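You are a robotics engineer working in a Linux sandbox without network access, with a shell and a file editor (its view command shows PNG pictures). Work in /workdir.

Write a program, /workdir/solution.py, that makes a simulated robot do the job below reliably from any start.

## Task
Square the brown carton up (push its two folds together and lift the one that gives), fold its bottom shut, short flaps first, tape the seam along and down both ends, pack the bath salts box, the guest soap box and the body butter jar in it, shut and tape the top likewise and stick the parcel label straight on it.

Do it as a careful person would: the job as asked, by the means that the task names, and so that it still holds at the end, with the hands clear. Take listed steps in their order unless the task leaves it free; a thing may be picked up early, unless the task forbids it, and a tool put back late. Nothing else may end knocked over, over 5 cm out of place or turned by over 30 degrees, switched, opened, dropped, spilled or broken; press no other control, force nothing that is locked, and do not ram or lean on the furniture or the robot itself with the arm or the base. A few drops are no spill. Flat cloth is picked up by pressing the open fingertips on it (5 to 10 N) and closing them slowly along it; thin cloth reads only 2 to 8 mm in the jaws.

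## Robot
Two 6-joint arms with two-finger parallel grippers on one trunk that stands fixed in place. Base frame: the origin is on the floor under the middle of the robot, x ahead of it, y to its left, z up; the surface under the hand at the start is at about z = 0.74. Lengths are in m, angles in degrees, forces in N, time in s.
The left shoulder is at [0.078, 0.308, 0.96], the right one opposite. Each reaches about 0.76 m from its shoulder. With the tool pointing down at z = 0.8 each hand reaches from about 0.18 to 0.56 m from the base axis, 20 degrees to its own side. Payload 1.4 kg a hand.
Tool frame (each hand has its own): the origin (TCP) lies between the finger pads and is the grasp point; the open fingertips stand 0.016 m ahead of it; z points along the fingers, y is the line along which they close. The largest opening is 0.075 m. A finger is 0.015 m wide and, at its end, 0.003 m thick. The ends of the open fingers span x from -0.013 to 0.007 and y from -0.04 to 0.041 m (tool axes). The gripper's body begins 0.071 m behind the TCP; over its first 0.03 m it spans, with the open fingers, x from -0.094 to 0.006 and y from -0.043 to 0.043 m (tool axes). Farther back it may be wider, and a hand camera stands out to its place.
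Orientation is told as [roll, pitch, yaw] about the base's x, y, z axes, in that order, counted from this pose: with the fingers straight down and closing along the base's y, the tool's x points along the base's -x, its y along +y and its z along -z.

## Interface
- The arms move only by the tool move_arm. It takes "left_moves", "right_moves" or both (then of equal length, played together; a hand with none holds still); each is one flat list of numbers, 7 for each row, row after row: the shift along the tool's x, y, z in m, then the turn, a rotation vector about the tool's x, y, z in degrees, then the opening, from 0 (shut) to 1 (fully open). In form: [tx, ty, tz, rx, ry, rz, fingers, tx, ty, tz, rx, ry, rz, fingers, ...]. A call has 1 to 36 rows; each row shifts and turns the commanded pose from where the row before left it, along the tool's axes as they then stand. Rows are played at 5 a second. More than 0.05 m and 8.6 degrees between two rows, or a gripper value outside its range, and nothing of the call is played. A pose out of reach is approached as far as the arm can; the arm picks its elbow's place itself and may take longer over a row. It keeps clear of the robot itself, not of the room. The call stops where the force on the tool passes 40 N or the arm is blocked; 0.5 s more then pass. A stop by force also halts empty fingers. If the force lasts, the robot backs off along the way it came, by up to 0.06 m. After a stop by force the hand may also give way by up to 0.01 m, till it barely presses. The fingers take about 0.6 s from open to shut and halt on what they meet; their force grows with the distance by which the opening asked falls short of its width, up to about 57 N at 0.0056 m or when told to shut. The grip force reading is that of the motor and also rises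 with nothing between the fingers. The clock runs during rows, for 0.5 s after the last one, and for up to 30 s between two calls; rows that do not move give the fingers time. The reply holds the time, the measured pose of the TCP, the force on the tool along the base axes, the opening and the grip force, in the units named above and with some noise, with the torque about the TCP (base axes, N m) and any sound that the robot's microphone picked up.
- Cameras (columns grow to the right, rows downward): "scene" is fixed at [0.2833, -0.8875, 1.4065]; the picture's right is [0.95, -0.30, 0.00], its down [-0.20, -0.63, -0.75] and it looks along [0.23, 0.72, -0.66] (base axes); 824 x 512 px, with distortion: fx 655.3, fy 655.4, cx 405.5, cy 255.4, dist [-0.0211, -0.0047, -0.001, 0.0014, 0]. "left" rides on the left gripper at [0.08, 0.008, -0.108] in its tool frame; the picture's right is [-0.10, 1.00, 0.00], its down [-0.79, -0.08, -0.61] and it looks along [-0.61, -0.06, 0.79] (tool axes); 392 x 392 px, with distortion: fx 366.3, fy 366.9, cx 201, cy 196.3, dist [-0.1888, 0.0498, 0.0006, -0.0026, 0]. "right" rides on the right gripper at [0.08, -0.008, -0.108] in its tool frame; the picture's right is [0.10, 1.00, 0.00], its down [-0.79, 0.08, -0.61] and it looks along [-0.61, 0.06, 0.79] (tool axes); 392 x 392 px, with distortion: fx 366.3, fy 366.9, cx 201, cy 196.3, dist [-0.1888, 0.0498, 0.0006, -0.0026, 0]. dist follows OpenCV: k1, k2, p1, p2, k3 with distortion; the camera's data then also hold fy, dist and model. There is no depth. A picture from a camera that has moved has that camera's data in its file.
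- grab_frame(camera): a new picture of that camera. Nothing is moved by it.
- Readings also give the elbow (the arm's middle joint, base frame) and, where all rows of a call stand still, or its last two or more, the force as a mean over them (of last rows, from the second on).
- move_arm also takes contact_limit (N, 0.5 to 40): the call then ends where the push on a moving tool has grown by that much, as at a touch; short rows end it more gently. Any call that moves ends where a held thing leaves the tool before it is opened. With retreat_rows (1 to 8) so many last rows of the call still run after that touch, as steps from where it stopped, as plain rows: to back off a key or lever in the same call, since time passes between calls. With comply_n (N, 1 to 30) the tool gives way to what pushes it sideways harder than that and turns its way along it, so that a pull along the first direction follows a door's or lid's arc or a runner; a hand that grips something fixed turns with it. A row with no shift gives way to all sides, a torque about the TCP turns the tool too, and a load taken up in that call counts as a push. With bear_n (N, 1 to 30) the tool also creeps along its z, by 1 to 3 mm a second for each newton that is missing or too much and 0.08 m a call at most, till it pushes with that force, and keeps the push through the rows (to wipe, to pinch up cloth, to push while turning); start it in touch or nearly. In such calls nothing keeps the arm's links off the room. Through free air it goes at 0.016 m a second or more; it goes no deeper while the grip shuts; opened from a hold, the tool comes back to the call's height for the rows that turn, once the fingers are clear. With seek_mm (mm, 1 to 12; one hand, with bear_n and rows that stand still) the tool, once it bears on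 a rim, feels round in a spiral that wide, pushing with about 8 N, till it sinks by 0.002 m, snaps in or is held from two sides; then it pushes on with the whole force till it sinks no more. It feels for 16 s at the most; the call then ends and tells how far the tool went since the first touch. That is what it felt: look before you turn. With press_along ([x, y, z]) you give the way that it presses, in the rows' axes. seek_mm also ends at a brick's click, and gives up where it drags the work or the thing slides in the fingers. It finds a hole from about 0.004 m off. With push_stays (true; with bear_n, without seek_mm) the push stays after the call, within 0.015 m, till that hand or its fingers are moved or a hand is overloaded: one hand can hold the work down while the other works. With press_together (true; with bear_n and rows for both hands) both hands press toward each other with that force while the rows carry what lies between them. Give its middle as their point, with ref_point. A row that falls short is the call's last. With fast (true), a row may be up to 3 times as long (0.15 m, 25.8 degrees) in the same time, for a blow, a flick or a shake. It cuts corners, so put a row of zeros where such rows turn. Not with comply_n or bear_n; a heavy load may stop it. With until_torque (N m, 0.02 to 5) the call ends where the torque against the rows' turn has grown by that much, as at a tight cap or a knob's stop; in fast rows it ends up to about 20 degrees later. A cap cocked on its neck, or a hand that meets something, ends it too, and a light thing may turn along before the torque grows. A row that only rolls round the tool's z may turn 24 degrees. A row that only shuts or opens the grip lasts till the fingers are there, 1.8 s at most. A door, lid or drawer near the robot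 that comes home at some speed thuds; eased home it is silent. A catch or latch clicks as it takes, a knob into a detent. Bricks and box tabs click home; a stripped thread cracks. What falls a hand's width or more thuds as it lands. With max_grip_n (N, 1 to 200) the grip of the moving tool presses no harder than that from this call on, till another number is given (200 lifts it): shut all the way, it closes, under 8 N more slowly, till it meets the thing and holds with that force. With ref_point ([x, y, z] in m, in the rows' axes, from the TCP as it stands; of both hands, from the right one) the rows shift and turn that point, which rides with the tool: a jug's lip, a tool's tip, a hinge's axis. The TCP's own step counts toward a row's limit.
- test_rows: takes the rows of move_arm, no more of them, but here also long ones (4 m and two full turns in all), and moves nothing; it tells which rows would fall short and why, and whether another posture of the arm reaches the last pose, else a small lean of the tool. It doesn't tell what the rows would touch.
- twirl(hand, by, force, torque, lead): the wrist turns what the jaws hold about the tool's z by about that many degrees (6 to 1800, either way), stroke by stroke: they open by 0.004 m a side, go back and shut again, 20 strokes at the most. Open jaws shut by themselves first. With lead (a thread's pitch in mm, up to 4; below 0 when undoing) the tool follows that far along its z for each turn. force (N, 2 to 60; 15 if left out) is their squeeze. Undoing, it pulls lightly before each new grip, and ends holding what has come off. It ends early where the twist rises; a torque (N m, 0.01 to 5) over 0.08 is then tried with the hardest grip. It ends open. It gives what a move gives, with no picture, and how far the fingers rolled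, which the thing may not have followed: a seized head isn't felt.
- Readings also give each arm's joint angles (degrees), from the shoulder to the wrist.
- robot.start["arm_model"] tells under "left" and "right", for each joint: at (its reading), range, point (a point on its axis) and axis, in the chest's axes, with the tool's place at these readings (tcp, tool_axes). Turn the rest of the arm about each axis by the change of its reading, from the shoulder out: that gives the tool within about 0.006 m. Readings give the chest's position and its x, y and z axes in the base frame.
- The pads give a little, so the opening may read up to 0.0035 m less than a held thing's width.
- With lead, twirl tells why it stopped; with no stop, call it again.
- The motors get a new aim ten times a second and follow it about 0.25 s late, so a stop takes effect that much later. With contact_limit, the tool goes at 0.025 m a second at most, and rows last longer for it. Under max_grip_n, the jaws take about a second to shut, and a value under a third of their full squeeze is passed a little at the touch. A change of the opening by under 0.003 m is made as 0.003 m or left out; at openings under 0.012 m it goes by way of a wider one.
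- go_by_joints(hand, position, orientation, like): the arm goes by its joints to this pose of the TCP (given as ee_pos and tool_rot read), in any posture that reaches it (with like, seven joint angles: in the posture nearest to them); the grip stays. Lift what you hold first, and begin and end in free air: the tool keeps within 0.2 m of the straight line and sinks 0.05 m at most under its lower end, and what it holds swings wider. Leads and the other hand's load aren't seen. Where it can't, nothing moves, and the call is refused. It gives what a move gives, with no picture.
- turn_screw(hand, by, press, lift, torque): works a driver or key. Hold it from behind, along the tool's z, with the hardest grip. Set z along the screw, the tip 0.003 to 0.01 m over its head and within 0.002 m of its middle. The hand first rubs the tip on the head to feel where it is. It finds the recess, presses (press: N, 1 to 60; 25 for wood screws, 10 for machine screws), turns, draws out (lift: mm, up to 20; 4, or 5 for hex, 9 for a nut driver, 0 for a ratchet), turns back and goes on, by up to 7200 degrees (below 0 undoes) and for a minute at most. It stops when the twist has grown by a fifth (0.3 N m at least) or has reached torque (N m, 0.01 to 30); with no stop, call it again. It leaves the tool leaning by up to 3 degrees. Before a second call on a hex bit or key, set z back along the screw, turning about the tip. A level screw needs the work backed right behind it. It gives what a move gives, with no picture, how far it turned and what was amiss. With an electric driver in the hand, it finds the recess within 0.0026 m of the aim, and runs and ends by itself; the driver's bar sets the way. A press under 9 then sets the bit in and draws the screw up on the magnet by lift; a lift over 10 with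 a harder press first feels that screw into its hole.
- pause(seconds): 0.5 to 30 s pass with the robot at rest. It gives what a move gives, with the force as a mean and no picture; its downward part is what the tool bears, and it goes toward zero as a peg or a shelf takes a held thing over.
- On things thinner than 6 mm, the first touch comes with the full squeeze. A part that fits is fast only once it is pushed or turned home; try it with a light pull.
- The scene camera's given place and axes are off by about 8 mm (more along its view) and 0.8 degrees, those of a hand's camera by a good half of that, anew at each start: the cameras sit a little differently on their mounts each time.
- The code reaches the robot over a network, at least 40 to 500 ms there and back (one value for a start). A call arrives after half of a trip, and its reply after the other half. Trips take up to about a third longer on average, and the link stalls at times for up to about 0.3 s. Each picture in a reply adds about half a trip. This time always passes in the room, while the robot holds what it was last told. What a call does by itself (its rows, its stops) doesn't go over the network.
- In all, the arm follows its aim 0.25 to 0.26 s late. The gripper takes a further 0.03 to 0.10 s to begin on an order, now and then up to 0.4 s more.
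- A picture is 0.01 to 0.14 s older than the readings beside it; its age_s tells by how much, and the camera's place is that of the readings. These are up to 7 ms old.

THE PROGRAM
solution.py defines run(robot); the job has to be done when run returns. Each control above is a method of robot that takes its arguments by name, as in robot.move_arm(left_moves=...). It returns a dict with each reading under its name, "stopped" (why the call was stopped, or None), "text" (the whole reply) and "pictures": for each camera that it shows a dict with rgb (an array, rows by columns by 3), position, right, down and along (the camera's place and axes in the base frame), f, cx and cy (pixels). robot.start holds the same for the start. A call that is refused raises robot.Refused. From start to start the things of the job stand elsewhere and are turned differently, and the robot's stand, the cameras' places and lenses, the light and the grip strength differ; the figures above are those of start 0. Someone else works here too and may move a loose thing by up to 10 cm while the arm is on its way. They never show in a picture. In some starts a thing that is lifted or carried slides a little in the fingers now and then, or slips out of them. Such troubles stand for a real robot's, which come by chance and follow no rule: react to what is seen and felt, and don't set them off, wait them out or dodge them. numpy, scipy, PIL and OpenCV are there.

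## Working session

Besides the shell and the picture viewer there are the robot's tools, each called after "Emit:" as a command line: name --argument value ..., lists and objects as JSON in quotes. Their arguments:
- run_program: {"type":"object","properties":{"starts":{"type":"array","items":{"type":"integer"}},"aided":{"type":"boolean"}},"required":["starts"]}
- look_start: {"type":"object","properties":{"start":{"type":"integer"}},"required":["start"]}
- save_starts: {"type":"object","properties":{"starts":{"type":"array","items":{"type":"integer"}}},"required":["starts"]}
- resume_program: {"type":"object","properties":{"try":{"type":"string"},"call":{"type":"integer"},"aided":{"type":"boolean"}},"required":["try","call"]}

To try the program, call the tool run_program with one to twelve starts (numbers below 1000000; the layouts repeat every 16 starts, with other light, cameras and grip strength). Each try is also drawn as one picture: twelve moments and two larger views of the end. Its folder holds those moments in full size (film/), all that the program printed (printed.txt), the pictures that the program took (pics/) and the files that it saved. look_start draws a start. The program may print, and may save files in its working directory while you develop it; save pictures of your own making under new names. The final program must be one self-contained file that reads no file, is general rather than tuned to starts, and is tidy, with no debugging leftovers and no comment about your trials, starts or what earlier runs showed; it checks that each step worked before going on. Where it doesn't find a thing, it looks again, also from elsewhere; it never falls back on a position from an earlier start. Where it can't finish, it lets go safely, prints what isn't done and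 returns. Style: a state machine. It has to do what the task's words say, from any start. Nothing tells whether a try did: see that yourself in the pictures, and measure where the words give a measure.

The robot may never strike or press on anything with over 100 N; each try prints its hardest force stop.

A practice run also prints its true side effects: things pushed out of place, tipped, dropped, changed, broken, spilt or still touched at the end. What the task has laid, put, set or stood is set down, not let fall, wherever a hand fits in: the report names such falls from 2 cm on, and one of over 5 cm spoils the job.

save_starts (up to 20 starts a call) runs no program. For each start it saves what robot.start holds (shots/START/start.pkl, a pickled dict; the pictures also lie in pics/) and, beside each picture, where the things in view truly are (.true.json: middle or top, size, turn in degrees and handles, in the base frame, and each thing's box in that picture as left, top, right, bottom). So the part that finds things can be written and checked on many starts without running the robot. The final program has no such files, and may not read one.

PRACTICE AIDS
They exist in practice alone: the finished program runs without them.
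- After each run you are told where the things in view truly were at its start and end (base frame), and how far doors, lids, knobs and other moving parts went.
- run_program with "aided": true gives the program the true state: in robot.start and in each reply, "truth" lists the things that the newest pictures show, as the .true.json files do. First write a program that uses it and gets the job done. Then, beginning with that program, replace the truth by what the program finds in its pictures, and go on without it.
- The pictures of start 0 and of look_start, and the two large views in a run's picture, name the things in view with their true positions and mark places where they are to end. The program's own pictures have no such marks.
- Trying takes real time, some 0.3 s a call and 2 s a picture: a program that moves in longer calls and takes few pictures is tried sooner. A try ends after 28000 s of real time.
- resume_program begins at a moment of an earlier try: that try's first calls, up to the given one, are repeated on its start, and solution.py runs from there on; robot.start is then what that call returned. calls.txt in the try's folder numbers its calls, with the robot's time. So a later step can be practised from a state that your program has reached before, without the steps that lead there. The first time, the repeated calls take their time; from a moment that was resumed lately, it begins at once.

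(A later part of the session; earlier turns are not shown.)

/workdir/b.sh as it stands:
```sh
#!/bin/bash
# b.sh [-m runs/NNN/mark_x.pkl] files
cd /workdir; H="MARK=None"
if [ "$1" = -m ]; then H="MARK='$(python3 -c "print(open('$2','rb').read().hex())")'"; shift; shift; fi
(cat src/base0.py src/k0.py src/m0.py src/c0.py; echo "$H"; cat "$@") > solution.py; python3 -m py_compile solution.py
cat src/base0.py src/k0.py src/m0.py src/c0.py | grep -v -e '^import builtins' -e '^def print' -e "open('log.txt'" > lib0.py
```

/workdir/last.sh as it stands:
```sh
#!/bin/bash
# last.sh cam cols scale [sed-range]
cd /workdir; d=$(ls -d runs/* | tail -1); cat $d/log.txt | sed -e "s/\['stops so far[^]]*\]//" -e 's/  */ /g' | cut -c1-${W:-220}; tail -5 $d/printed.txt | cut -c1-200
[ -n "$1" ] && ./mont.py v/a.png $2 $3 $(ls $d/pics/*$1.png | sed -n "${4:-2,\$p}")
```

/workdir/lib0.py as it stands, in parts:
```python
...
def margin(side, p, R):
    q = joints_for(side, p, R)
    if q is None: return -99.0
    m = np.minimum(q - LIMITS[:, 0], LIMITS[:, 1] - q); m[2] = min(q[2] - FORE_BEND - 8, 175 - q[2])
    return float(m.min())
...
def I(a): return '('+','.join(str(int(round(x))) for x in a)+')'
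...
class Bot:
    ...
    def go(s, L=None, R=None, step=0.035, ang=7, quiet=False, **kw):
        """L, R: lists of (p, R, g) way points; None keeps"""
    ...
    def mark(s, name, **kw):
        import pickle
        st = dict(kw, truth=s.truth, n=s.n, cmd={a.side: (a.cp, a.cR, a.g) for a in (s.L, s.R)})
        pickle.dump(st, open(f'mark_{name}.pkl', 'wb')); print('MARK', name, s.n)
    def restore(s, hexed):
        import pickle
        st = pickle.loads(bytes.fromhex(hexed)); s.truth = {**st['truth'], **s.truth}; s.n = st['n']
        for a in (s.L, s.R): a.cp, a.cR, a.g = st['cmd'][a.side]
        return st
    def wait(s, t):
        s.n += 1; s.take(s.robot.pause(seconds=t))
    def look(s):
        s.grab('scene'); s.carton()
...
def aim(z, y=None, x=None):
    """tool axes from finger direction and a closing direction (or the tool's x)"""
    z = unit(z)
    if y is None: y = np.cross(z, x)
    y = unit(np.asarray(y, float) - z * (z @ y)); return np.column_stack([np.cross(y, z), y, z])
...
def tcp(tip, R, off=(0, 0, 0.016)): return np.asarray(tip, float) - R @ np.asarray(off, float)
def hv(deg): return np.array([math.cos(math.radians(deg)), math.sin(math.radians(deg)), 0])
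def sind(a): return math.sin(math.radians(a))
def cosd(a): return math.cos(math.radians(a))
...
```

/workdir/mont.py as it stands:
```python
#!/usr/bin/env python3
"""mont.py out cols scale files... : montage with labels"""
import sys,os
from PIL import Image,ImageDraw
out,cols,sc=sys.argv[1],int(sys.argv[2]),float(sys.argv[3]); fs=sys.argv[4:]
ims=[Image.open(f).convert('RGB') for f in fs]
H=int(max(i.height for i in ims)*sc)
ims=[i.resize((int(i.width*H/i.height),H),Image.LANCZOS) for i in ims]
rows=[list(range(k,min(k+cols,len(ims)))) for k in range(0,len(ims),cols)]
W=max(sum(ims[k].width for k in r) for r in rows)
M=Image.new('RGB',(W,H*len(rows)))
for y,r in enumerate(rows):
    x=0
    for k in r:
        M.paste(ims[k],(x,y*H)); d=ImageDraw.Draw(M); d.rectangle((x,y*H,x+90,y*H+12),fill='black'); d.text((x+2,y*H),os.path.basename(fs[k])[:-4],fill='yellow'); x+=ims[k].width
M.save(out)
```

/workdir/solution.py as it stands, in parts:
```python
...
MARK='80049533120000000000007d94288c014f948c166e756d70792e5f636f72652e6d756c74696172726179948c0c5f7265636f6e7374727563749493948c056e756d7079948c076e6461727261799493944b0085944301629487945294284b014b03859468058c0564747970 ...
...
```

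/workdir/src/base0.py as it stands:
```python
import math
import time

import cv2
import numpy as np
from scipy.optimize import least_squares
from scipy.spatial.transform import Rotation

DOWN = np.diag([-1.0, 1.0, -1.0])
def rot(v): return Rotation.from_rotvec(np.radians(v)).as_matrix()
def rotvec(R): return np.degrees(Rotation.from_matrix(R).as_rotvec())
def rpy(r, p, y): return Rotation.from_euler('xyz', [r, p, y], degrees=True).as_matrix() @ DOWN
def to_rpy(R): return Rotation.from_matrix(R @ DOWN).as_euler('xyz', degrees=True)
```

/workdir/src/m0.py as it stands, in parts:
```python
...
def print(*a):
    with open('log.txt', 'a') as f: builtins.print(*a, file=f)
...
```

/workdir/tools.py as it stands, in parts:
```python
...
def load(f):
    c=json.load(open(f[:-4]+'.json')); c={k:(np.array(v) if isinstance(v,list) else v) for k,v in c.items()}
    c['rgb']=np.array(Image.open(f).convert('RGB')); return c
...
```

View /workdir/v/a.png

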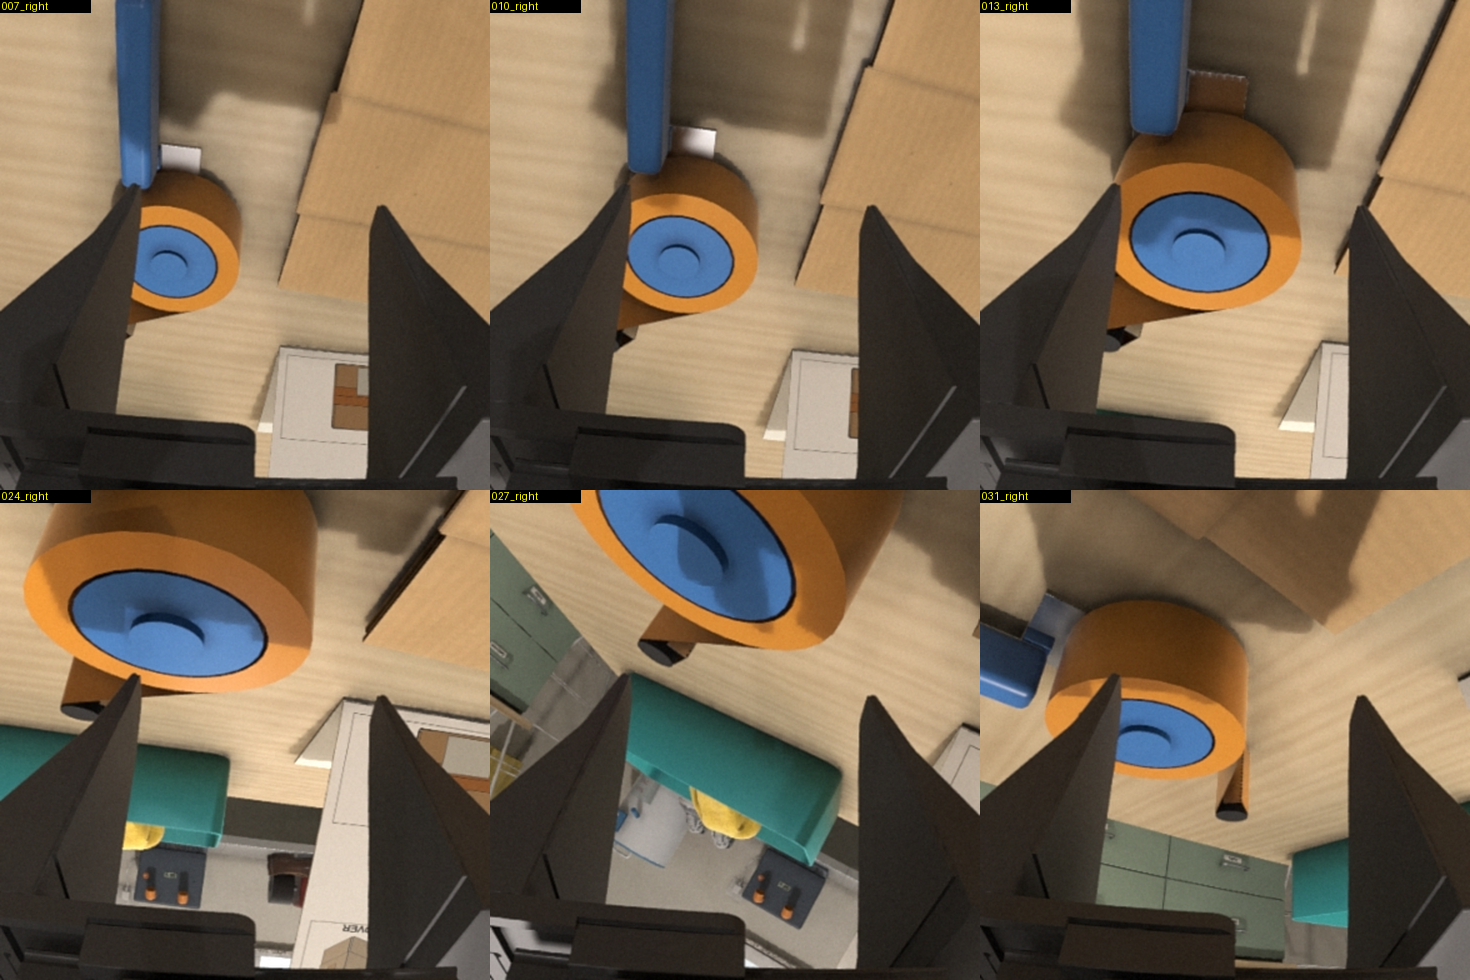

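View /workdir/v/board.png

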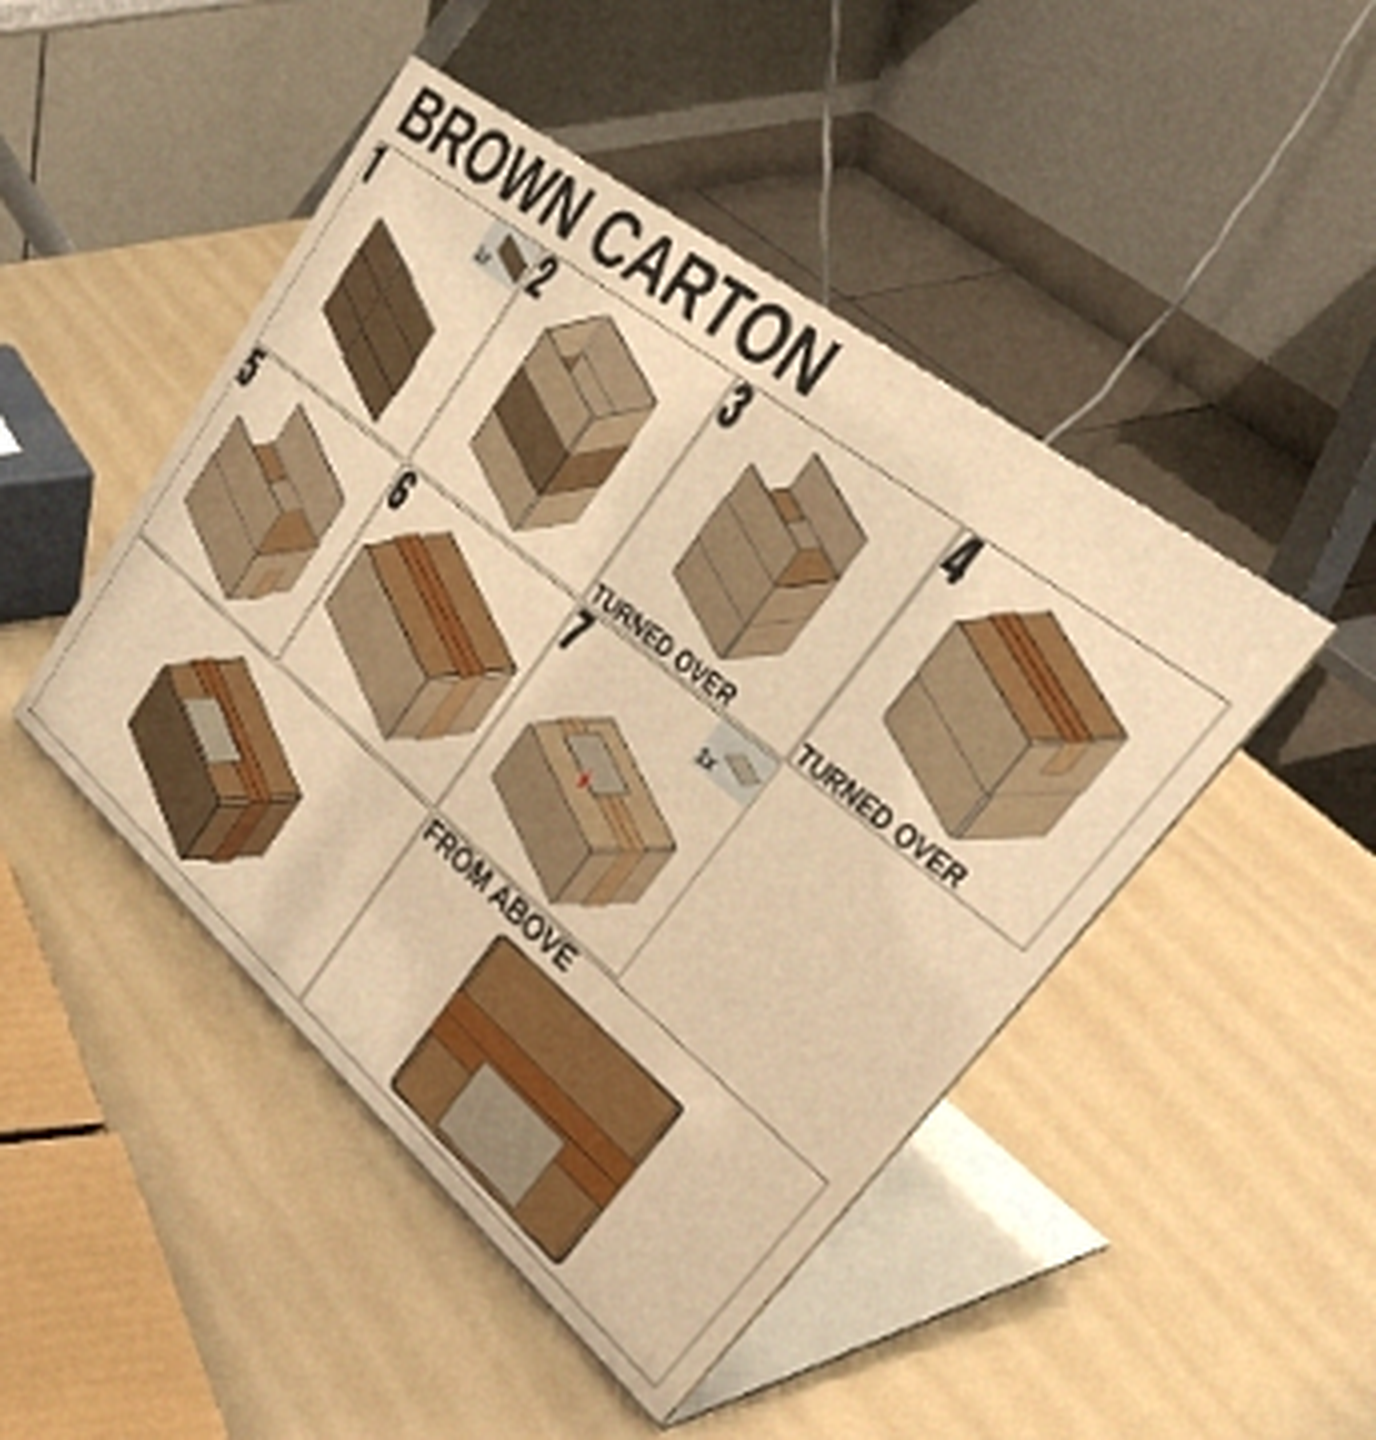

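```bash
cd /workdir && cat > exp/lay.py <<'E'
import sys; sys.path.insert(0,'/workdir')
from tools import *
def truth(s):
    T={}
    for cam in ('left','right','scene'):
        J=json.load(open(f'/workdir/shots/{s}/pics/000_{cam}.true.json'))
        for t in (J if isinstance(J,list) else J.get('things',J)): T[t['name']]=t
    return T
if __name__=='__main__':
    names=set()
    for s in range(16):
        T=truth(s); names|=set(T)
        f=lambda n:(I(np.array(T[n]['centre'][:2])*1000)+str(int(T[n]['yaw']))) if n in T else '-'
        c=json.load(open(f'/workdir/shots/{s}/pics/000_scene.json'))
        print(s,'cart',f('brown carton'),'salts',f('bath salts box'),'soap',f('guest soap box'),'jar',f('body butter jar'),'lab',f('parcel label'),'gun',f('blue tape gun'),'cam',I(np.array(c['position'])*100))
    print([n for n in names if not n.startswith('brown')])
E
python3 exp/lay.py
cat > exp/ik1.py <<'E'
import sys; sys.path.insert(0,'/workdir')
from tools import *
for yc,xc in ((-0.15,0.46),(-0.28,0.42),(-0.28,0.5)):
  for yaw in (-90,-105):
    u=hv(yaw); v=np.cross(Z,u)
    for side,s in (('left',-1),('right',1)):
      for inc in (48,):
        for cam in (1,-1):
            out=[]
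            for p in range(-30,121,15):
                d=v*cosd(p)-Z*sind(p)
                R=aim(d*cosd(inc)-s*u*sind(inc),x=-s*u*cam)
                tip=np.array([xc,yc,0.825+0.07*np.clip(p/60,0,1)])+s*0.11*u
                out.append(round(margin(side,tcp(tip,R),R)))
            print(xc,yc,yaw,side,inc,cam,out)
E
python3 exp/ik1.py
```

```text
0 cart (499,-241)-100 salts (547,49)-89 soap (452,89)-89 jar (454,-8)-89 lab (674,67)-96 gun - cam (28,-89,141)
1 cart (507,-204)-85 salts (540,50)-90 soap (445,92)-90 jar (445,-5)-90 lab (683,56)-88 gun - cam (47,-78,157)
2 cart (509,-158)-108 salts (540,100)-90 soap (445,142)-90 jar (445,45)-90 lab (655,108)-97 gun - cam (33,80,192)
3 cart (460,-155)-90 salts (473,73)-156 soap (473,177)-156 jar (384,138)-156 lab (634,70)-90 gun - cam (6,44,166)
4 cart (441,-114)-81 salts (490,150)-90 soap (395,192)-90 jar (395,95)-90 lab (612,140)-99 gun (459,-489)-1 cam (7,42,167)
5 cart (511,-173)-94 salts (540,100)-90 soap (445,142)-90 jar (445,45)-90 lab (684,70)-90 gun - cam (14,-89,182)
6 cart (374,-185)-92 salts (440,97)-87 soap (343,133)-87 jar (349,36)-87 lab (562,106)-91 gun - cam (3,-89,177)
7 cart (410,-155)-90 salts (416,141)-5 soap (366,50)-5 jar (463,42)-5 lab (584,70)-90 gun - cam (26,-76,145)
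8 cart (489,-187)-89 salts (554,103)-86 soap (457,139)-86 jar (463,42)-86 lab (664,54)-90 gun - cam (22,-70,153)
9 cart (407,-266)-83 salts (490,0)-90 soap (395,42)-90 jar (395,-55)-90 lab (618,6)-109 gun - cam (-12,-65,145)
10 cart (408,-124)-81 salts (490,150)-90 soap (395,192)-90 jar (395,95)-90 lab (630,137)-90 gun - cam (15,-55,161)
11 cart (496,-181)-87 salts (504,71)-165 soap (520,173)-165 jar (426,149)-165 lab (678,88)-78 gun - cam (15,53,162)
12 cart (433,-267)-82 salts (490,0)-90 soap (395,42)-90 jar (395,-55)-90 lab (601,-24)-92 gun - cam (-29,54,184)
13 cart (538,-282)-82 salts (559,-7)-87 soap (462,31)-87 jar (466,-66)-87 lab (676,-39)-87 gun - cam (22,-89,141)
14 cart (510,-205)-90 salts (540,50)-90 soap (445,92)-90 jar - lab (684,20)-90 gun (541,-620)0 cam (2,48,157)
15 cart (510,-205)-90 salts (540,50)-90 soap (445,92)-90 jar (445,-5)-90 lab (684,20)-90 gun - cam (22,-83,137)
['guest soap box', 'blue tape gun', 'body butter jar', 'teal parts tray', 'toiletries tray', 'carton leaflet', 'parcel label', 'bath salts box']
0.46 -0.15 -90 left 48 1 [-33, -23, -10, 9, 13, 7, 1, -3, -5, -6, -5]
0.46 -0.15 -90 left 48 -1 [-35, -27, -14, 7, 33, 51, 62, 56, 48, 31, -99]
0.46 -0.15 -90 right 48 1 [-63, -45, -15, 20, 24, 29, 34, 33, 15, -3, -22]
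0.46 -0.15 -90 right 48 -1 [-72, -59, -35, 6, 14, 12, 11, 12, 14, -8, -99]
0.46 -0.15 -105 left 48 1 [-24, -12, 3, 23, 23, 21, 20, 19, 19, -99, -99]
0.46 -0.15 -105 left 48 -1 [-31, -22, -8, 15, 38, 42, 45, 45, 16, -99, -99]
0.46 -0.15 -105 right 48 1 [-66, -53, -33, -4, 24, 32, 35, 35, 35, 22, 4]
0.46 -0.15 -105 right 48 -1 [-74, -67, -54, -24, 10, 22, 36, 36, 36, 18, -3]
0.42 -0.28 -90 left 48 1 [-20, -11, 1, 17, 6, -3, -11, -18, -24, -28, -31]
0.42 -0.28 -90 left 48 -1 [-18, -10, 3, 22, 44, 64, 71, 58, 41, 15, -99]
0.42 -0.28 -90 right 48 1 [-93, -92, -30, 8, 18, 27, 18, 6, -6, -21, -99]
0.42 -0.28 -90 right 48 -1 [-76, -71, -10, -62, -48, -37, -28, -19, -11, -24, -99]
0.42 -0.28 -105 left 48 1 [-12, -2, 10, 21, 15, 9, 4, 0, -2, -99, -99]
0.42 -0.28 -105 left 48 -1 [-16, -8, 5, 24, 45, 52, 58, 36, -99, -99, -99]
0.42 -0.28 -105 right 48 1 [-87, -71, -23, 11, 19, 26, 34, 27, 13, 0, -14]
0.42 -0.28 -105 right 48 -1 [-96, -83, -47, 2, -7, -8, -5, -1, 4, -5, -21]
0.5 -0.28 -90 left 48 1 [-7, 1, 13, 18, 9, 0, -7, -13, -18, -22, -99]
0.5 -0.28 -90 left 48 -1 [-6, 1, 12, 30, 51, 60, 51, 29, -99, -99, -99]
0.5 -0.28 -90 right 48 1 [-60, -50, 4, 9, 18, 26, 14, -6, -99, -99, -99]
0.5 -0.28 -90 right 48 -1 [-77, -65, -12, -15, -23, -22, -17, -11, -99, -99, -99]
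0.5 -0.28 -105 left 48 1 [5, 13, 25, 22, 17, 12, 8, -99, -99, -99, -99]
0.5 -0.28 -105 left 48 -1 [-1, 4, 16, 35, 43, 49, 29, -99, -99, -99, -99]
0.5 -0.28 -105 right 48 1 [-59, -41, -9, 18, 23, 28, 34, 27, 9, -11, -99]
0.5 -0.28 -105 right 48 -1 [-68, -54, -29, 14, 11, 8, 8, 9, 8, -17, -99]
```

```bash
cd /workdir && cat > exp/ik2.py <<'E'
import sys; sys.path.insert(0,'/workdir')
from tools import *
from exp.lay import truth
for s_ in range(16):
    T=truth(s_)
    if 'carton leaflet' in T and 'toiletries tray' in T: print(s_,T['carton leaflet']['centre'],T['carton leaflet']['yaw'],T['toiletries tray']['centre'],T['toiletries tray']['yaw'])
def best(side,s,c,u,p,cam):
    v=np.cross(Z,u); d=v*cosd(p)-Z*sind(p); o=[]
    for inc in (45,55,65,75,90):
        R=aim(d*cosd(inc)-s*u*sind(inc),y=np.cross(d,u)*cam*s)
        o.append((round(margin(side,tcp(c+s*0.11*u,R),R)),inc))
    return max(o)
for yc in (-0.15,-0.29):
  for xc,zc in ((0.40,0.88),(0.45,0.88),(0.47,0.83),(0.53,0.83),(0.53,0.88)):
   for yaw in (-90,):
    u=hv(yaw)
    for side,s,cam in (('left',-1,-1),('left',-1,1),('right',1,1),('right',1,-1)):
        print(yc,xc,zc,side,cam,' '.join('%d:%d/%d'%(p,*best(side,s,np.array([xc,yc,zc]),u,p,cam)) for p in (-15,0,15,75,90,105)))
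E
python3 exp/ik2.py
```

```text
3 [0.77, -0.24, 0.873] -90.0 [0.453, 0.119, 0.745] -156.0
-0.15 0.4 0.88 left -1 -15:10/90 0:9/90 15:7/90 75:-6/45 90:-9/45 105:-10/45
-0.15 0.4 0.88 left 1 -15:-9/90 0:-7/90 15:10/45 75:62/45 90:53/45 105:44/45
-0.15 0.4 0.88 right 1 -15:-24/90 0:-9/65 15:5/55 75:12/45 90:14/45 105:6/45
-0.15 0.4 0.88 right -1 -15:-44/90 0:-14/55 15:19/45 75:41/45 90:25/45 105:9/45
-0.15 0.45 0.88 left -1 -15:18/90 0:18/90 15:16/75 75:-3/45 90:-5/45 105:-6/45
-0.15 0.45 0.88 left 1 -15:1/90 0:2/90 15:15/45 75:60/45 90:51/45 105:35/55
-0.15 0.45 0.88 right 1 -15:-34/90 0:-16/65 15:13/55 75:15/45 90:16/45 105:-2/45
-0.15 0.45 0.88 right -1 -15:-44/45 0:1/65 15:22/45 75:38/45 90:20/45 105:2/45
-0.15 0.47 0.83 left -1 -15:17/90 0:17/90 15:14/75 75:-2/45 90:-4/45 105:-4/45
-0.15 0.47 0.83 left 1 -15:-1/90 0:-1/90 15:8/45 75:59/45 90:50/45 105:35/55
-0.15 0.47 0.83 right 1 -15:-36/90 0:-19/65 15:15/55 75:15/45 90:17/45 105:3/45
-0.15 0.47 0.83 right -1 -15:-42/45 0:0/65 15:21/45 75:41/45 90:26/45 105:6/45
-0.15 0.53 0.83 left -1 -15:15/90 0:19/75 15:21/65 75:1/45 90:0/45 105:-1/45
-0.15 0.53 0.83 left 1 -15:11/90 0:11/90 15:17/45 75:56/45 90:40/55 105:26/65
-0.15 0.53 0.83 right 1 -15:-40/55 0:-7/65 15:18/55 75:17/45 90:16/45 105:-99/90
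-0.15 0.53 0.83 right -1 -15:-26/55 0:5/65 15:26/45 75:38/45 90:14/45 105:-99/90
-0.15 0.53 0.88 left -1 -15:15/90 0:23/75 15:21/65 75:1/45 90:0/45 105:-1/45
-0.15 0.53 0.88 left 1 -15:13/90 0:16/90 15:25/45 75:51/45 90:38/55 105:26/65
-0.15 0.53 0.88 right 1 -15:-36/55 0:0/65 15:23/45 75:17/45 90:6/45 105:-99/90
-0.15 0.53 0.88 right -1 -15:-22/55 0:10/55 15:26/45 75:30/45 90:6/45 105:-99/90
-0.29 0.4 0.88 left -1 -15:23/90 0:22/90 15:17/65 75:-20/45 90:-25/45 105:-29/45
-0.29 0.4 0.88 left 1 -15:8/90 0:10/45 15:30/45 75:63/55 90:54/55 105:43/55
-0.29 0.4 0.88 right 1 -15:-36/65 0:-13/45 15:-16/65 75:-20/45 90:-11/45 105:-16/45
-0.29 0.4 0.88 right -1 -15:-61/65 0:-30/45 15:9/45 75:11/45 90:-1/45 105:-14/45
-0.29 0.45 0.88 left -1 -15:32/90 0:28/90 15:18/55 75:-16/45 90:-21/45 105:-25/45
-0.29 0.45 0.88 left 1 -15:13/90 0:16/90 15:33/45 75:57/55 90:44/65 105:37/65
-0.29 0.45 0.88 right 1 -15:-48/75 0:-14/45 15:-18/65 75:-14/45 90:-8/45 105:-33/45
-0.29 0.45 0.88 right -1 -15:-69/45 0:1/45 15:9/45 75:8/45 90:-9/45 105:-99/90
-0.29 0.47 0.83 left -1 -15:31/90 0:28/90 15:18/65 75:-15/45 90:-20/45 105:-23/45
-0.29 0.47 0.83 left 1 -15:13/90 0:15/90 15:29/45 75:54/55 90:43/65 105:36/65
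-0.29 0.47 0.83 right 1 -15:-53/75 0:-18/45 15:-14/65 75:-12/45 90:-6/45 105:-99/90
-0.29 0.47 0.83 right -1 -15:-60/45 0:1/45 15:9/45 75:13/45 90:-6/45 105:-99/90
-0.29 0.53 0.83 left -1 -15:29/75 0:28/75 15:19/55 75:-12/45 90:-16/45 105:-37/65
-0.29 0.53 0.83 left 1 -15:14/75 0:26/90 15:36/45 75:41/65 90:35/75 105:30/90
-0.29 0.53 0.83 right 1 -15:-50/45 0:-1/55 15:-2/45 75:-8/45 90:-99/90 105:-99/90
-0.29 0.53 0.83 right -1 -15:-35/45 0:8/45 15:12/45 75:-99/90 90:-99/90 105:-99/90
-0.29 0.53 0.88 left -1 -15:32/75 0:28/75 15:19/55 75:-12/45 90:-21/55 105:-37/65
-0.29 0.53 0.88 left 1 -15:16/75 0:28/90 15:40/45 75:39/75 90:35/75 105:30/90
-0.29 0.53 0.88 right 1 -15:-48/45 0:-1/55 15:-2/45 75:-8/45 90:-99/90 105:-99/90
-0.29 0.53 0.88 right -1 -15:-34/45 0:8/45 15:12/45 75:-99/90 90:-99/90 105:-99/90
```

```bash
cd /workdir && cat > exp/turn.py <<'E'
def clamp(side,c,u,p,inc,press,g=0.8):
    s=-1 if side=='left' else 1
    v=np.cross(Z,u); d=v*cosd(p)-Z*sind(p)
    R=aim(d*cosd(inc)-s*u*sind(inc),x=-u)
    return (tcp(c+s*u*(0.12-press),R,(0.006 if s>0 else -0.008,0,0.016)),R,g)
def both(c,u,p,press,inc=48,g=0.8):
    return clamp('left',c,u,p,inc,press,g),clamp('right',c,u,p,inc,press,g)
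def go2(b,ways,**kw):
    return b.go(L=[w[0] for w in ways],R=[w[1] for w in ways],**kw)
def state(b):
    T=b.truth
    print('  ',' '.join(f"{''.join(w[0] for w in n.split()[2:])}{I(np.array(t['centre'])*1000)}" for n,t in T.items() if n.endswith(' wall')))
E
cat > exp/t1.py <<'E'
def run(robot):
    b=Bot(robot); b.restore(MARK)
    c=b.truth['brown carton']; u=hv(c['yaw']); v=np.cross(Z,u); C=np.array(c['centre']); C[2]=0.74+0.10
    C=C+0.04*u
    go2(b,[both(C+0.13*Z,u,35,-0.07)]); b.look()
    go2(b,[both(C,u,10,-0.06)]); b.look()
    go2(b,[both(C,u,10,0.0)],step=0.01); b.look()
    go2(b,[both(C,u,10,0.016)],step=0.005); b.look(); state(b)
    b.mark('held',C=C,u=u)
    for f in (20,40,60,80):
        h=0.085*cosd(f)+0.139*sind(f)+0.02
        c=C-0.03*v*f/80+0.015*v*sind(f); c[2]=0.74+h+0.015*cosd(f)
        go2(b,[both(c,u,10+f,0.016)],step=0.015); b.look()
    state(b)
    c[2]=0.74+0.139
    go2(b,[both(c,u,95,0.016)],step=0.008); b.look()
    go2(b,[both(c,u,95,-0.025)],step=0.008); b.look(); state(b)
    b.mark('stood',C=c,u=u)
E
./b.sh -m runs/013_start8/mark_square.pkl exp/turn.py exp/t1.py
```

```text
(no output)
```

Emit:
resume_program --try "runs/013_start8" --call 32 --aided true

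```text
start 8: the program ran to its end; ended at 76 s after 20 calls; force stops 0; side effects: pc carton right is still touched; pc carton back bottom is still touched; picture: runs/014_start8/film.png
truly, at the start (base frame, m): brown carton middle [0.489, -0.187, 0.742], turned -89.0 degrees; bath salts box middle [0.554, 0.103, 0.763], turned -86.0 degrees; brown carton inside top [0.445, -0.187, 0.828], turned -89.0 degrees; guest soap box middle [0.457, 0.139, 0.759], turned -86.0 degrees; body butter jar middle [0.463, 0.042, 0.764], turned -86.0 degrees; parcel label middle [0.664, 0.054, 0.815], turned -90.0 degrees; brown carton left bottom flap middle [0.399, -0.153, 0.749], turned to 0.0 degrees (shut 90.0, open 0.0); brown carton front bottom flap middle [0.395, -0.188, 0.742], turned to 0.0 degrees (shut 90.0, open 0.0); brown carton left wall middle [0.488, -0.151, 0.749], turned to 2.0 degrees (shut 90.0, open 0.0); brown carton back bottom flap middle [0.398, -0.358, 0.752], turned to 0.0 degrees (shut 90.0, open 0.0); brown carton right bottom flap middle [0.403, -0.393, 0.745], turned to -0.0 degrees (shut 90.0, open 0.0); brown carton back wall middle [0.492, -0.356, 0.752], turned to 178.0 degrees (shut 90.0, open 0.0); brown carton left top flap middle [0.578, -0.15, 0.749], turned to 0.0 degrees (shut 90.0, open 0.0); brown carton front top flap middle [0.583, -0.185, 0.742], turned to 0.0 degrees (shut 90.0, open 0.0); brown carton right wall middle [0.493, -0.392, 0.745], turned to 2.0 degrees (shut 90.0, open 0.0); brown carton back top flap middle [0.586, -0.355, 0.752], turned to 0.0 degrees (shut 90.0, open 0.0)
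truly, at the end (base frame, m): brown carton middle [0.486, -0.123, 0.744], turned -89.0 degrees; bath salts box middle [0.554, 0.105, 0.763], turned -87.0 degrees; guest soap box middle [0.457, 0.142, 0.759], turned -87.0 degrees; body butter jar middle [0.464, 0.044, 0.764], turned -87.0 degrees; parcel label middle [0.664, 0.054, 0.815], turned -90.0 degrees; brown carton left wall middle [0.482, -0.038, 0.823], turned to 64.2 degrees (shut 90.0, open 0.0); brown carton right wall middle [0.485, -0.282, 0.822], turned to 64.2 degrees (shut 90.0, open 0.0); brown carton left top flap middle [0.572, -0.038, 0.827], turned to 1.2 degrees (shut 90.0, open 0.0); brown carton right bottom flap middle [0.395, -0.283, 0.817], turned to -1.1 degrees (shut 90.0, open 0.0); brown carton left bottom flap middle [0.392, -0.04, 0.819], turned to 1.0 degrees (shut 90.0, open 0.0); brown carton back wall middle [0.48, -0.197, 0.901], turned to 115.8 degrees (shut 90.0, open 0.0); brown carton back bottom flap middle [0.387, -0.198, 0.894], turned to 3.0 degrees (shut 90.0, open 0.0); brown carton right top flap middle [0.575, -0.28, 0.825], turned to -0.0 degrees (shut 90.0, open 0.0); brown carton back top flap middle [0.574, -0.196, 0.905], turned to -0.8 degrees (shut 90.0, open 0.0); toiletries tray middle [0.505, 0.103, 0.745], turned -87.0 degrees; brown carton front top flap middle [0.58, -0.122, 0.748], turned to 0.1 degrees (shut 90.0, open 0.0)
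truly, parts that move: brown carton left bottom flap turns from 90 (shut) to 0 (open) degrees: 0 at the start, 0 to 2.1 on the way, 1 at the end; brown carton front bottom flap turns from 90 (shut) to 0 (open) degrees: 0 at the start, 0 to 2.5 on the way, 2.5 at the end; brown carton left wall turns from 90 (shut) to 0 (open) degrees: 2 at the start, 2 to 124.6 on the way, 64.2 at the end; brown carton back bottom flap turns from 90 (shut) to 0 (open) degrees: 0 at the start, 0 to 3 on the way, 3 at the end; brown carton right bottom flap turns from 90 (shut) to 0 (open) degrees: -0 at the start, -1.1 to 0.2 on the way, -1.1 at the end; brown carton back wall turns from 90 (shut) to 0 (open) degrees: 178 at the start, 55.4 to 178 on the way, 115.8 at the end; brown carton left top flap turns from 90 (shut) to 0 (open) degrees: 0 at the start, 0 to 4.7 on the way, 1.2 at the end; brown carton front top flap turns from 90 (shut) to 0 (open) degrees: 0 at the start, 0 to 0.1 on the way, 0.1 at the end
```

```bash
cd /workdir && ./last.sh scene 3 0.6
```

```text
#33 t56.5 L p(498,28,968) e(-1,4,-5) eR(0,2,1) f(-6,2,1) w60 R p(460,-388,970) e(4,-1,-4) eR(-1,1,-1) f(-4,6,0) w60 
 carton (486,-143,742) -96.0 0 btf=-1 bw=122 fbf=1 lbf=1 ltf=1 lw=58 rw=58
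 !! near left {'fin-jarb': 1}
#35 t58.6 L p(497,15,832) e(0,1,-9) eR(0,3,0) f(-1,2,5) w60 R p(456,-375,835) e(1,2,-6) eR(1,2,-1) f(-3,0,4) w60 
 carton (486,-143,742) -96.0 0 btf=-1 bw=122 fbf=1 lbf=1 ltf=1 lw=58 rw=58
 !! near left {'fin-jarb': 1}
#37 t61.0 L p(495,-44,850) e(3,2,10) eR(-1,-2,1) f(-3,4,5) w60 R p(462,-318,838) e(1,-1,-3) eR(0,0,0) f(0,-4,3) w60 
 carton (499,-155,759) -92.0 8 btf=-1 bw=114 fbf=1 lbf=2 ltf=1 lw=66 rw=66
#39 t63.0 L p(493,-59,847) e(3,3,6) eR(0,-1,1) f(-2,4,5) w60 R p(465,-302,839) e(2,-1,-2) eR(0,0,0) f(0,-3,3) w60 
 carton (496,-150,784) -93.0 21 btf=-1 bw=136 fbf=1 lbf=1 ltf=1 lw=44 rw=44
 lw(500,-72,821) bw(492,-221,942) rw(489,-299,905)
MARK held 40
#41 t65.2 L p(493,-61,911) e(5,0,7) eR(0,-3,1) f(0,0,-3) w60 R p(467,-302,905) e(5,0,0) eR(0,-2,0) f(-1,-1,-3) w60 
 carton (497,-153,790) -88.0 24 btf=-1 bw=126 fbf=1 lbf=1 ltf=1 lw=54 rw=54
#43 t67.0 L p(496,-63,939) e(10,-2,9) eR(-1,-4,1) f(1,1,0) w60 R p(468,-304,932) e(8,-3,1) eR(0,-2,0) f(-2,0,-1) w60 
 carton (493,-139,782) -86.0 20 btf=-1 bw=124 fbf=1 lbf=1 ltf=1 lw=56 rw=56
#45 t69.0 L p(492,-64,942) e(9,-3,7) eR(-1,-3,0) f(-6,3,-1) w60 R p(464,-301,938) e(6,0,2) eR(0,-2,0) f(-5,2,0) w60 
 carton (485,-126,742) -89.0 0 btf=-1 bw=104 fbf=1 lbf=1 ltf=1 lw=76 rw=76
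#47 t70.9 L p(485,-65,926) e(6,-4,7) eR(-2,-2,0) f(-8,4,1) w60 R p(461,-298,928) e(7,2,8) eR(2,-2,-1) f(-2,0,4) w60 
 carton (485,-126,744) -89.0 2 btf=-1 bw=103 fbf=2 lbf=1 ltf=1 lw=77 rw=77
 lw(479,-23,829) bw(480,-164,913) rw(486,-267,828)
#49 t73.0 L p(484,-84,919) e(5,-24,35) eR(-9,-2,-3) f(-3,2,16) w60 R p(460,-290,920) e(6,10,35) eR(10,2,-5) f(-3,-4,17) w60 
 carton (485,-126,742) -89.0 0 bbf=2 btf=-1 bw=99 fbf=2 lbf=1 ltf=1 lw=81 rw=81
#51 t75.6 L p(485,-22,886) e(1,-2,2) eR(-1,0,0) f(4,-1,0) w60 R p(456,-334,907) e(6,8,22) eR(6,1,-4) f(-3,0,10) w60 
 carton (486,-123,744) -89.0 3 bbf=3 btf=-1 bw=116 fbf=2 lbf=1 ltf=1 lw=64 rbf=-1 rw=64
 lw(482,-38,823) bw(480,-197,901) rw(485,-282,822)
MARK stood 52
```

View /workdir/v/a.png

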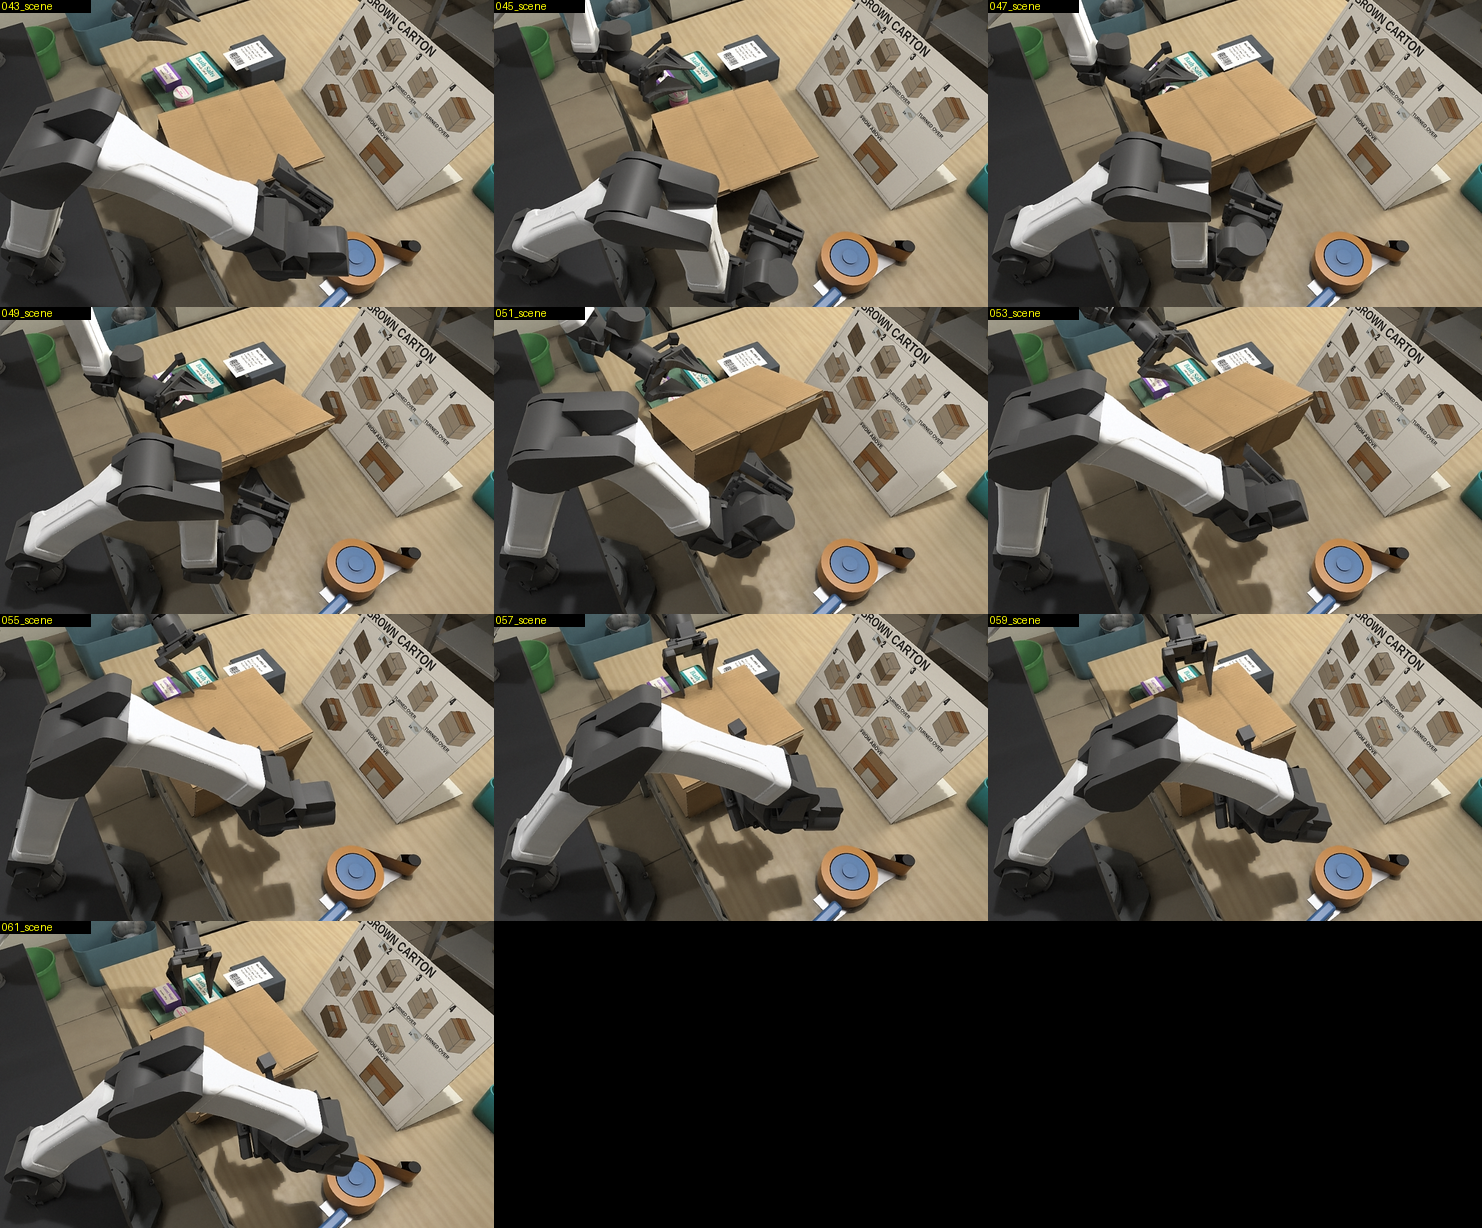

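```bash
cd /workdir && cat > exp/t2.py <<'E'
def run(robot):
    b=Bot(robot); st=b.restore(MARK); u=st['u']; v=st['v']
    p0=b.R.cp.copy()
    def at(a,du): 
        p=p0+du*u; p[2]=p0[2]+0.17*(sind(a)-sind(125)); return (p,)
    b.go(R=at(140,0.02),step=0.008); b.look()
    b.go(R=at(150,0.04),step=0.008); b.look()
    b.go(R=at(158,0.05),step=0.008); b.look(); state(b)
    b.go(R=[at(a,0.05+0.17*(cosd(a)-cosd(158))) for a in (145,130,115,100)],step=0.015); b.look()
    b.go(R=(b.R.cp+0.04*Z+0.02*u,)); b.look()
    b.wait(5); b.look()
    b.mark('square')
    c=b.truth['brown carton']; u=hv(c['yaw']); v=np.cross(Z,u); C=np.array(c['centre']); C[2]=0.74+0.09
    go2(b,[both(C+0.15*Z,u,35,-0.07,55)]); b.look()
    go2(b,[both(C,u,12,-0.05,55)]); b.look()
    go2(b,[both(C,u,12,0.0,55)],step=0.01); b.look()
    go2(b,[both(C,u,12,0.016,55)],step=0.005); b.look(); state(b)
    b.mark('held',C=C,u=u)
    for f in (20,40,60,80):
        h=0.085*cosd(f)+0.139*sind(f)+0.02
        c=C-0.03*v*f/80+0.005*v*sind(f); c[2]=0.74+h+0.005*cosd(f)
        go2(b,[both(c,u,12+f,0.016,55)],step=0.015); b.look()
    state(b)
    c[2]=0.74+0.139
    go2(b,[both(c,u,95,0.016,55)],step=0.008); b.look()
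    go2(b,[both(c,u,95,-0.025,55)],step=0.008); b.look(); state(b)
    b.mark('stood',C=c,u=u)
E
./b.sh -m runs/013_start8/mark_over.pkl exp/turn.py exp/t2.py
```

```text
(no output)
```

Emit:
resume_program --try "runs/013_start8" --call 26 --aided true

```text
start 8: the program ran to its end; ended at 78 s after 32 calls; force stops 0; side effects: pc carton right is still touched; picture: runs/015_start8/film.png
truly, at the start (base frame, m): brown carton middle [0.489, -0.187, 0.742], turned -89.0 degrees; bath salts box middle [0.554, 0.103, 0.763], turned -86.0 degrees; brown carton inside top [0.445, -0.187, 0.828], turned -89.0 degrees; guest soap box middle [0.457, 0.139, 0.759], turned -86.0 degrees; body butter jar middle [0.463, 0.042, 0.764], turned -86.0 degrees; parcel label middle [0.664, 0.054, 0.815], turned -90.0 degrees; brown carton left bottom flap middle [0.399, -0.153, 0.749], turned to 0.0 degrees (shut 90.0, open 0.0); brown carton front bottom flap middle [0.395, -0.188, 0.742], turned to 0.0 degrees (shut 90.0, open 0.0); brown carton left wall middle [0.488, -0.151, 0.749], turned to 2.0 degrees (shut 90.0, open 0.0); brown carton back bottom flap middle [0.398, -0.358, 0.752], turned to 0.0 degrees (shut 90.0, open 0.0); brown carton right bottom flap middle [0.403, -0.393, 0.745], turned to -0.0 degrees (shut 90.0, open 0.0); brown carton back wall middle [0.492, -0.356, 0.752], turned to 178.0 degrees (shut 90.0, open 0.0); brown carton left top flap middle [0.578, -0.15, 0.749], turned to 0.0 degrees (shut 90.0, open 0.0); brown carton front top flap middle [0.583, -0.185, 0.742], turned to 0.0 degrees (shut 90.0, open 0.0); brown carton right wall middle [0.493, -0.392, 0.745], turned to 2.0 degrees (shut 90.0, open 0.0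); brown carton back top flap middle [0.586, -0.355, 0.752], turned to 0.0 degrees (shut 90.0, open 0.0)
truly, at the end (base frame, m): brown carton middle [0.511, -0.178, 0.742], turned -96.0 degrees; bath salts box middle [0.554, 0.103, 0.763], turned -86.0 degrees; guest soap box middle [0.457, 0.139, 0.759], turned -86.0 degrees; body butter jar middle [0.463, 0.042, 0.764], turned -86.0 degrees; parcel label middle [0.664, 0.054, 0.815], turned -90.0 degrees; brown carton right bottom flap middle [0.409, -0.285, 0.828], turned to 1.5 degrees (shut 90.0, open 0.0); brown carton right wall middle [0.498, -0.296, 0.829], turned to 91.8 degrees (shut 90.0, open 0.0); brown carton left bottom flap middle [0.435, -0.045, 0.829], turned to 1.4 degrees (shut 90.0, open 0.0); brown carton left wall middle [0.524, -0.054, 0.829], turned to 91.8 degrees (shut 90.0, open 0.0); brown carton back bottom flap middle [0.418, -0.162, 0.915], turned to 0.3 degrees (shut 90.0, open 0.0); brown carton back wall middle [0.511, -0.173, 0.915], turned to 88.2 degrees (shut 90.0, open 0.0); brown carton right top flap middle [0.587, -0.306, 0.829], turned to -0.0 degrees (shut 90.0, open 0.0); brown carton left top flap middle [0.614, -0.065, 0.829], turned to 1.1 degrees (shut 90.0, open 0.0); toiletries tray middle [0.504, 0.1, 0.745], turned -86.0 degrees; brown carton front bottom flap middle [0.418, -0.168, 0.742], turned to 0.9 degrees (shut 90.0, open 0.0); brown carton back top flap middle [0.605, -0.183, 0.916], turned to -1.0 degrees (shut 90.0, open 0.0)
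truly, parts that move: brown carton left bottom flap turns from 90 (shut) to 0 (open) degrees: 0 at the start, 0 to 4 on the way, 1.4 at the end; brown carton front bottom flap turns from 90 (shut) to 0 (open) degrees: 0 at the start, 0 to 3.2 on the way, 0.9 at the end; brown carton left wall turns from 90 (shut) to 0 (open) degrees: 2 at the start, 2 to 135 on the way, 91.8 at the end; brown carton back bottom flap turns from 90 (shut) to 0 (open) degrees: 0 at the start, 0 to 1.6 on the way, 0.3 at the end; brown carton right bottom flap turns from 90 (shut) to 0 (open) degrees: -0 at the start, -0.7 to 1.5 on the way, 1.5 at the end; brown carton back wall turns from 90 (shut) to 0 (open) degrees: 178 at the start, 45 to 178 on the way, 88.2 at the end; brown carton left top flap turns from 90 (shut) to 0 (open) degrees: 0 at the start, 0 to 5.5 on the way, 1.1 at the end; brown carton front top flap turns from 90 (shut) to 0 (open) degrees: 0 at the start, 0 to 1.1 on the way, 1.1 at the end
```

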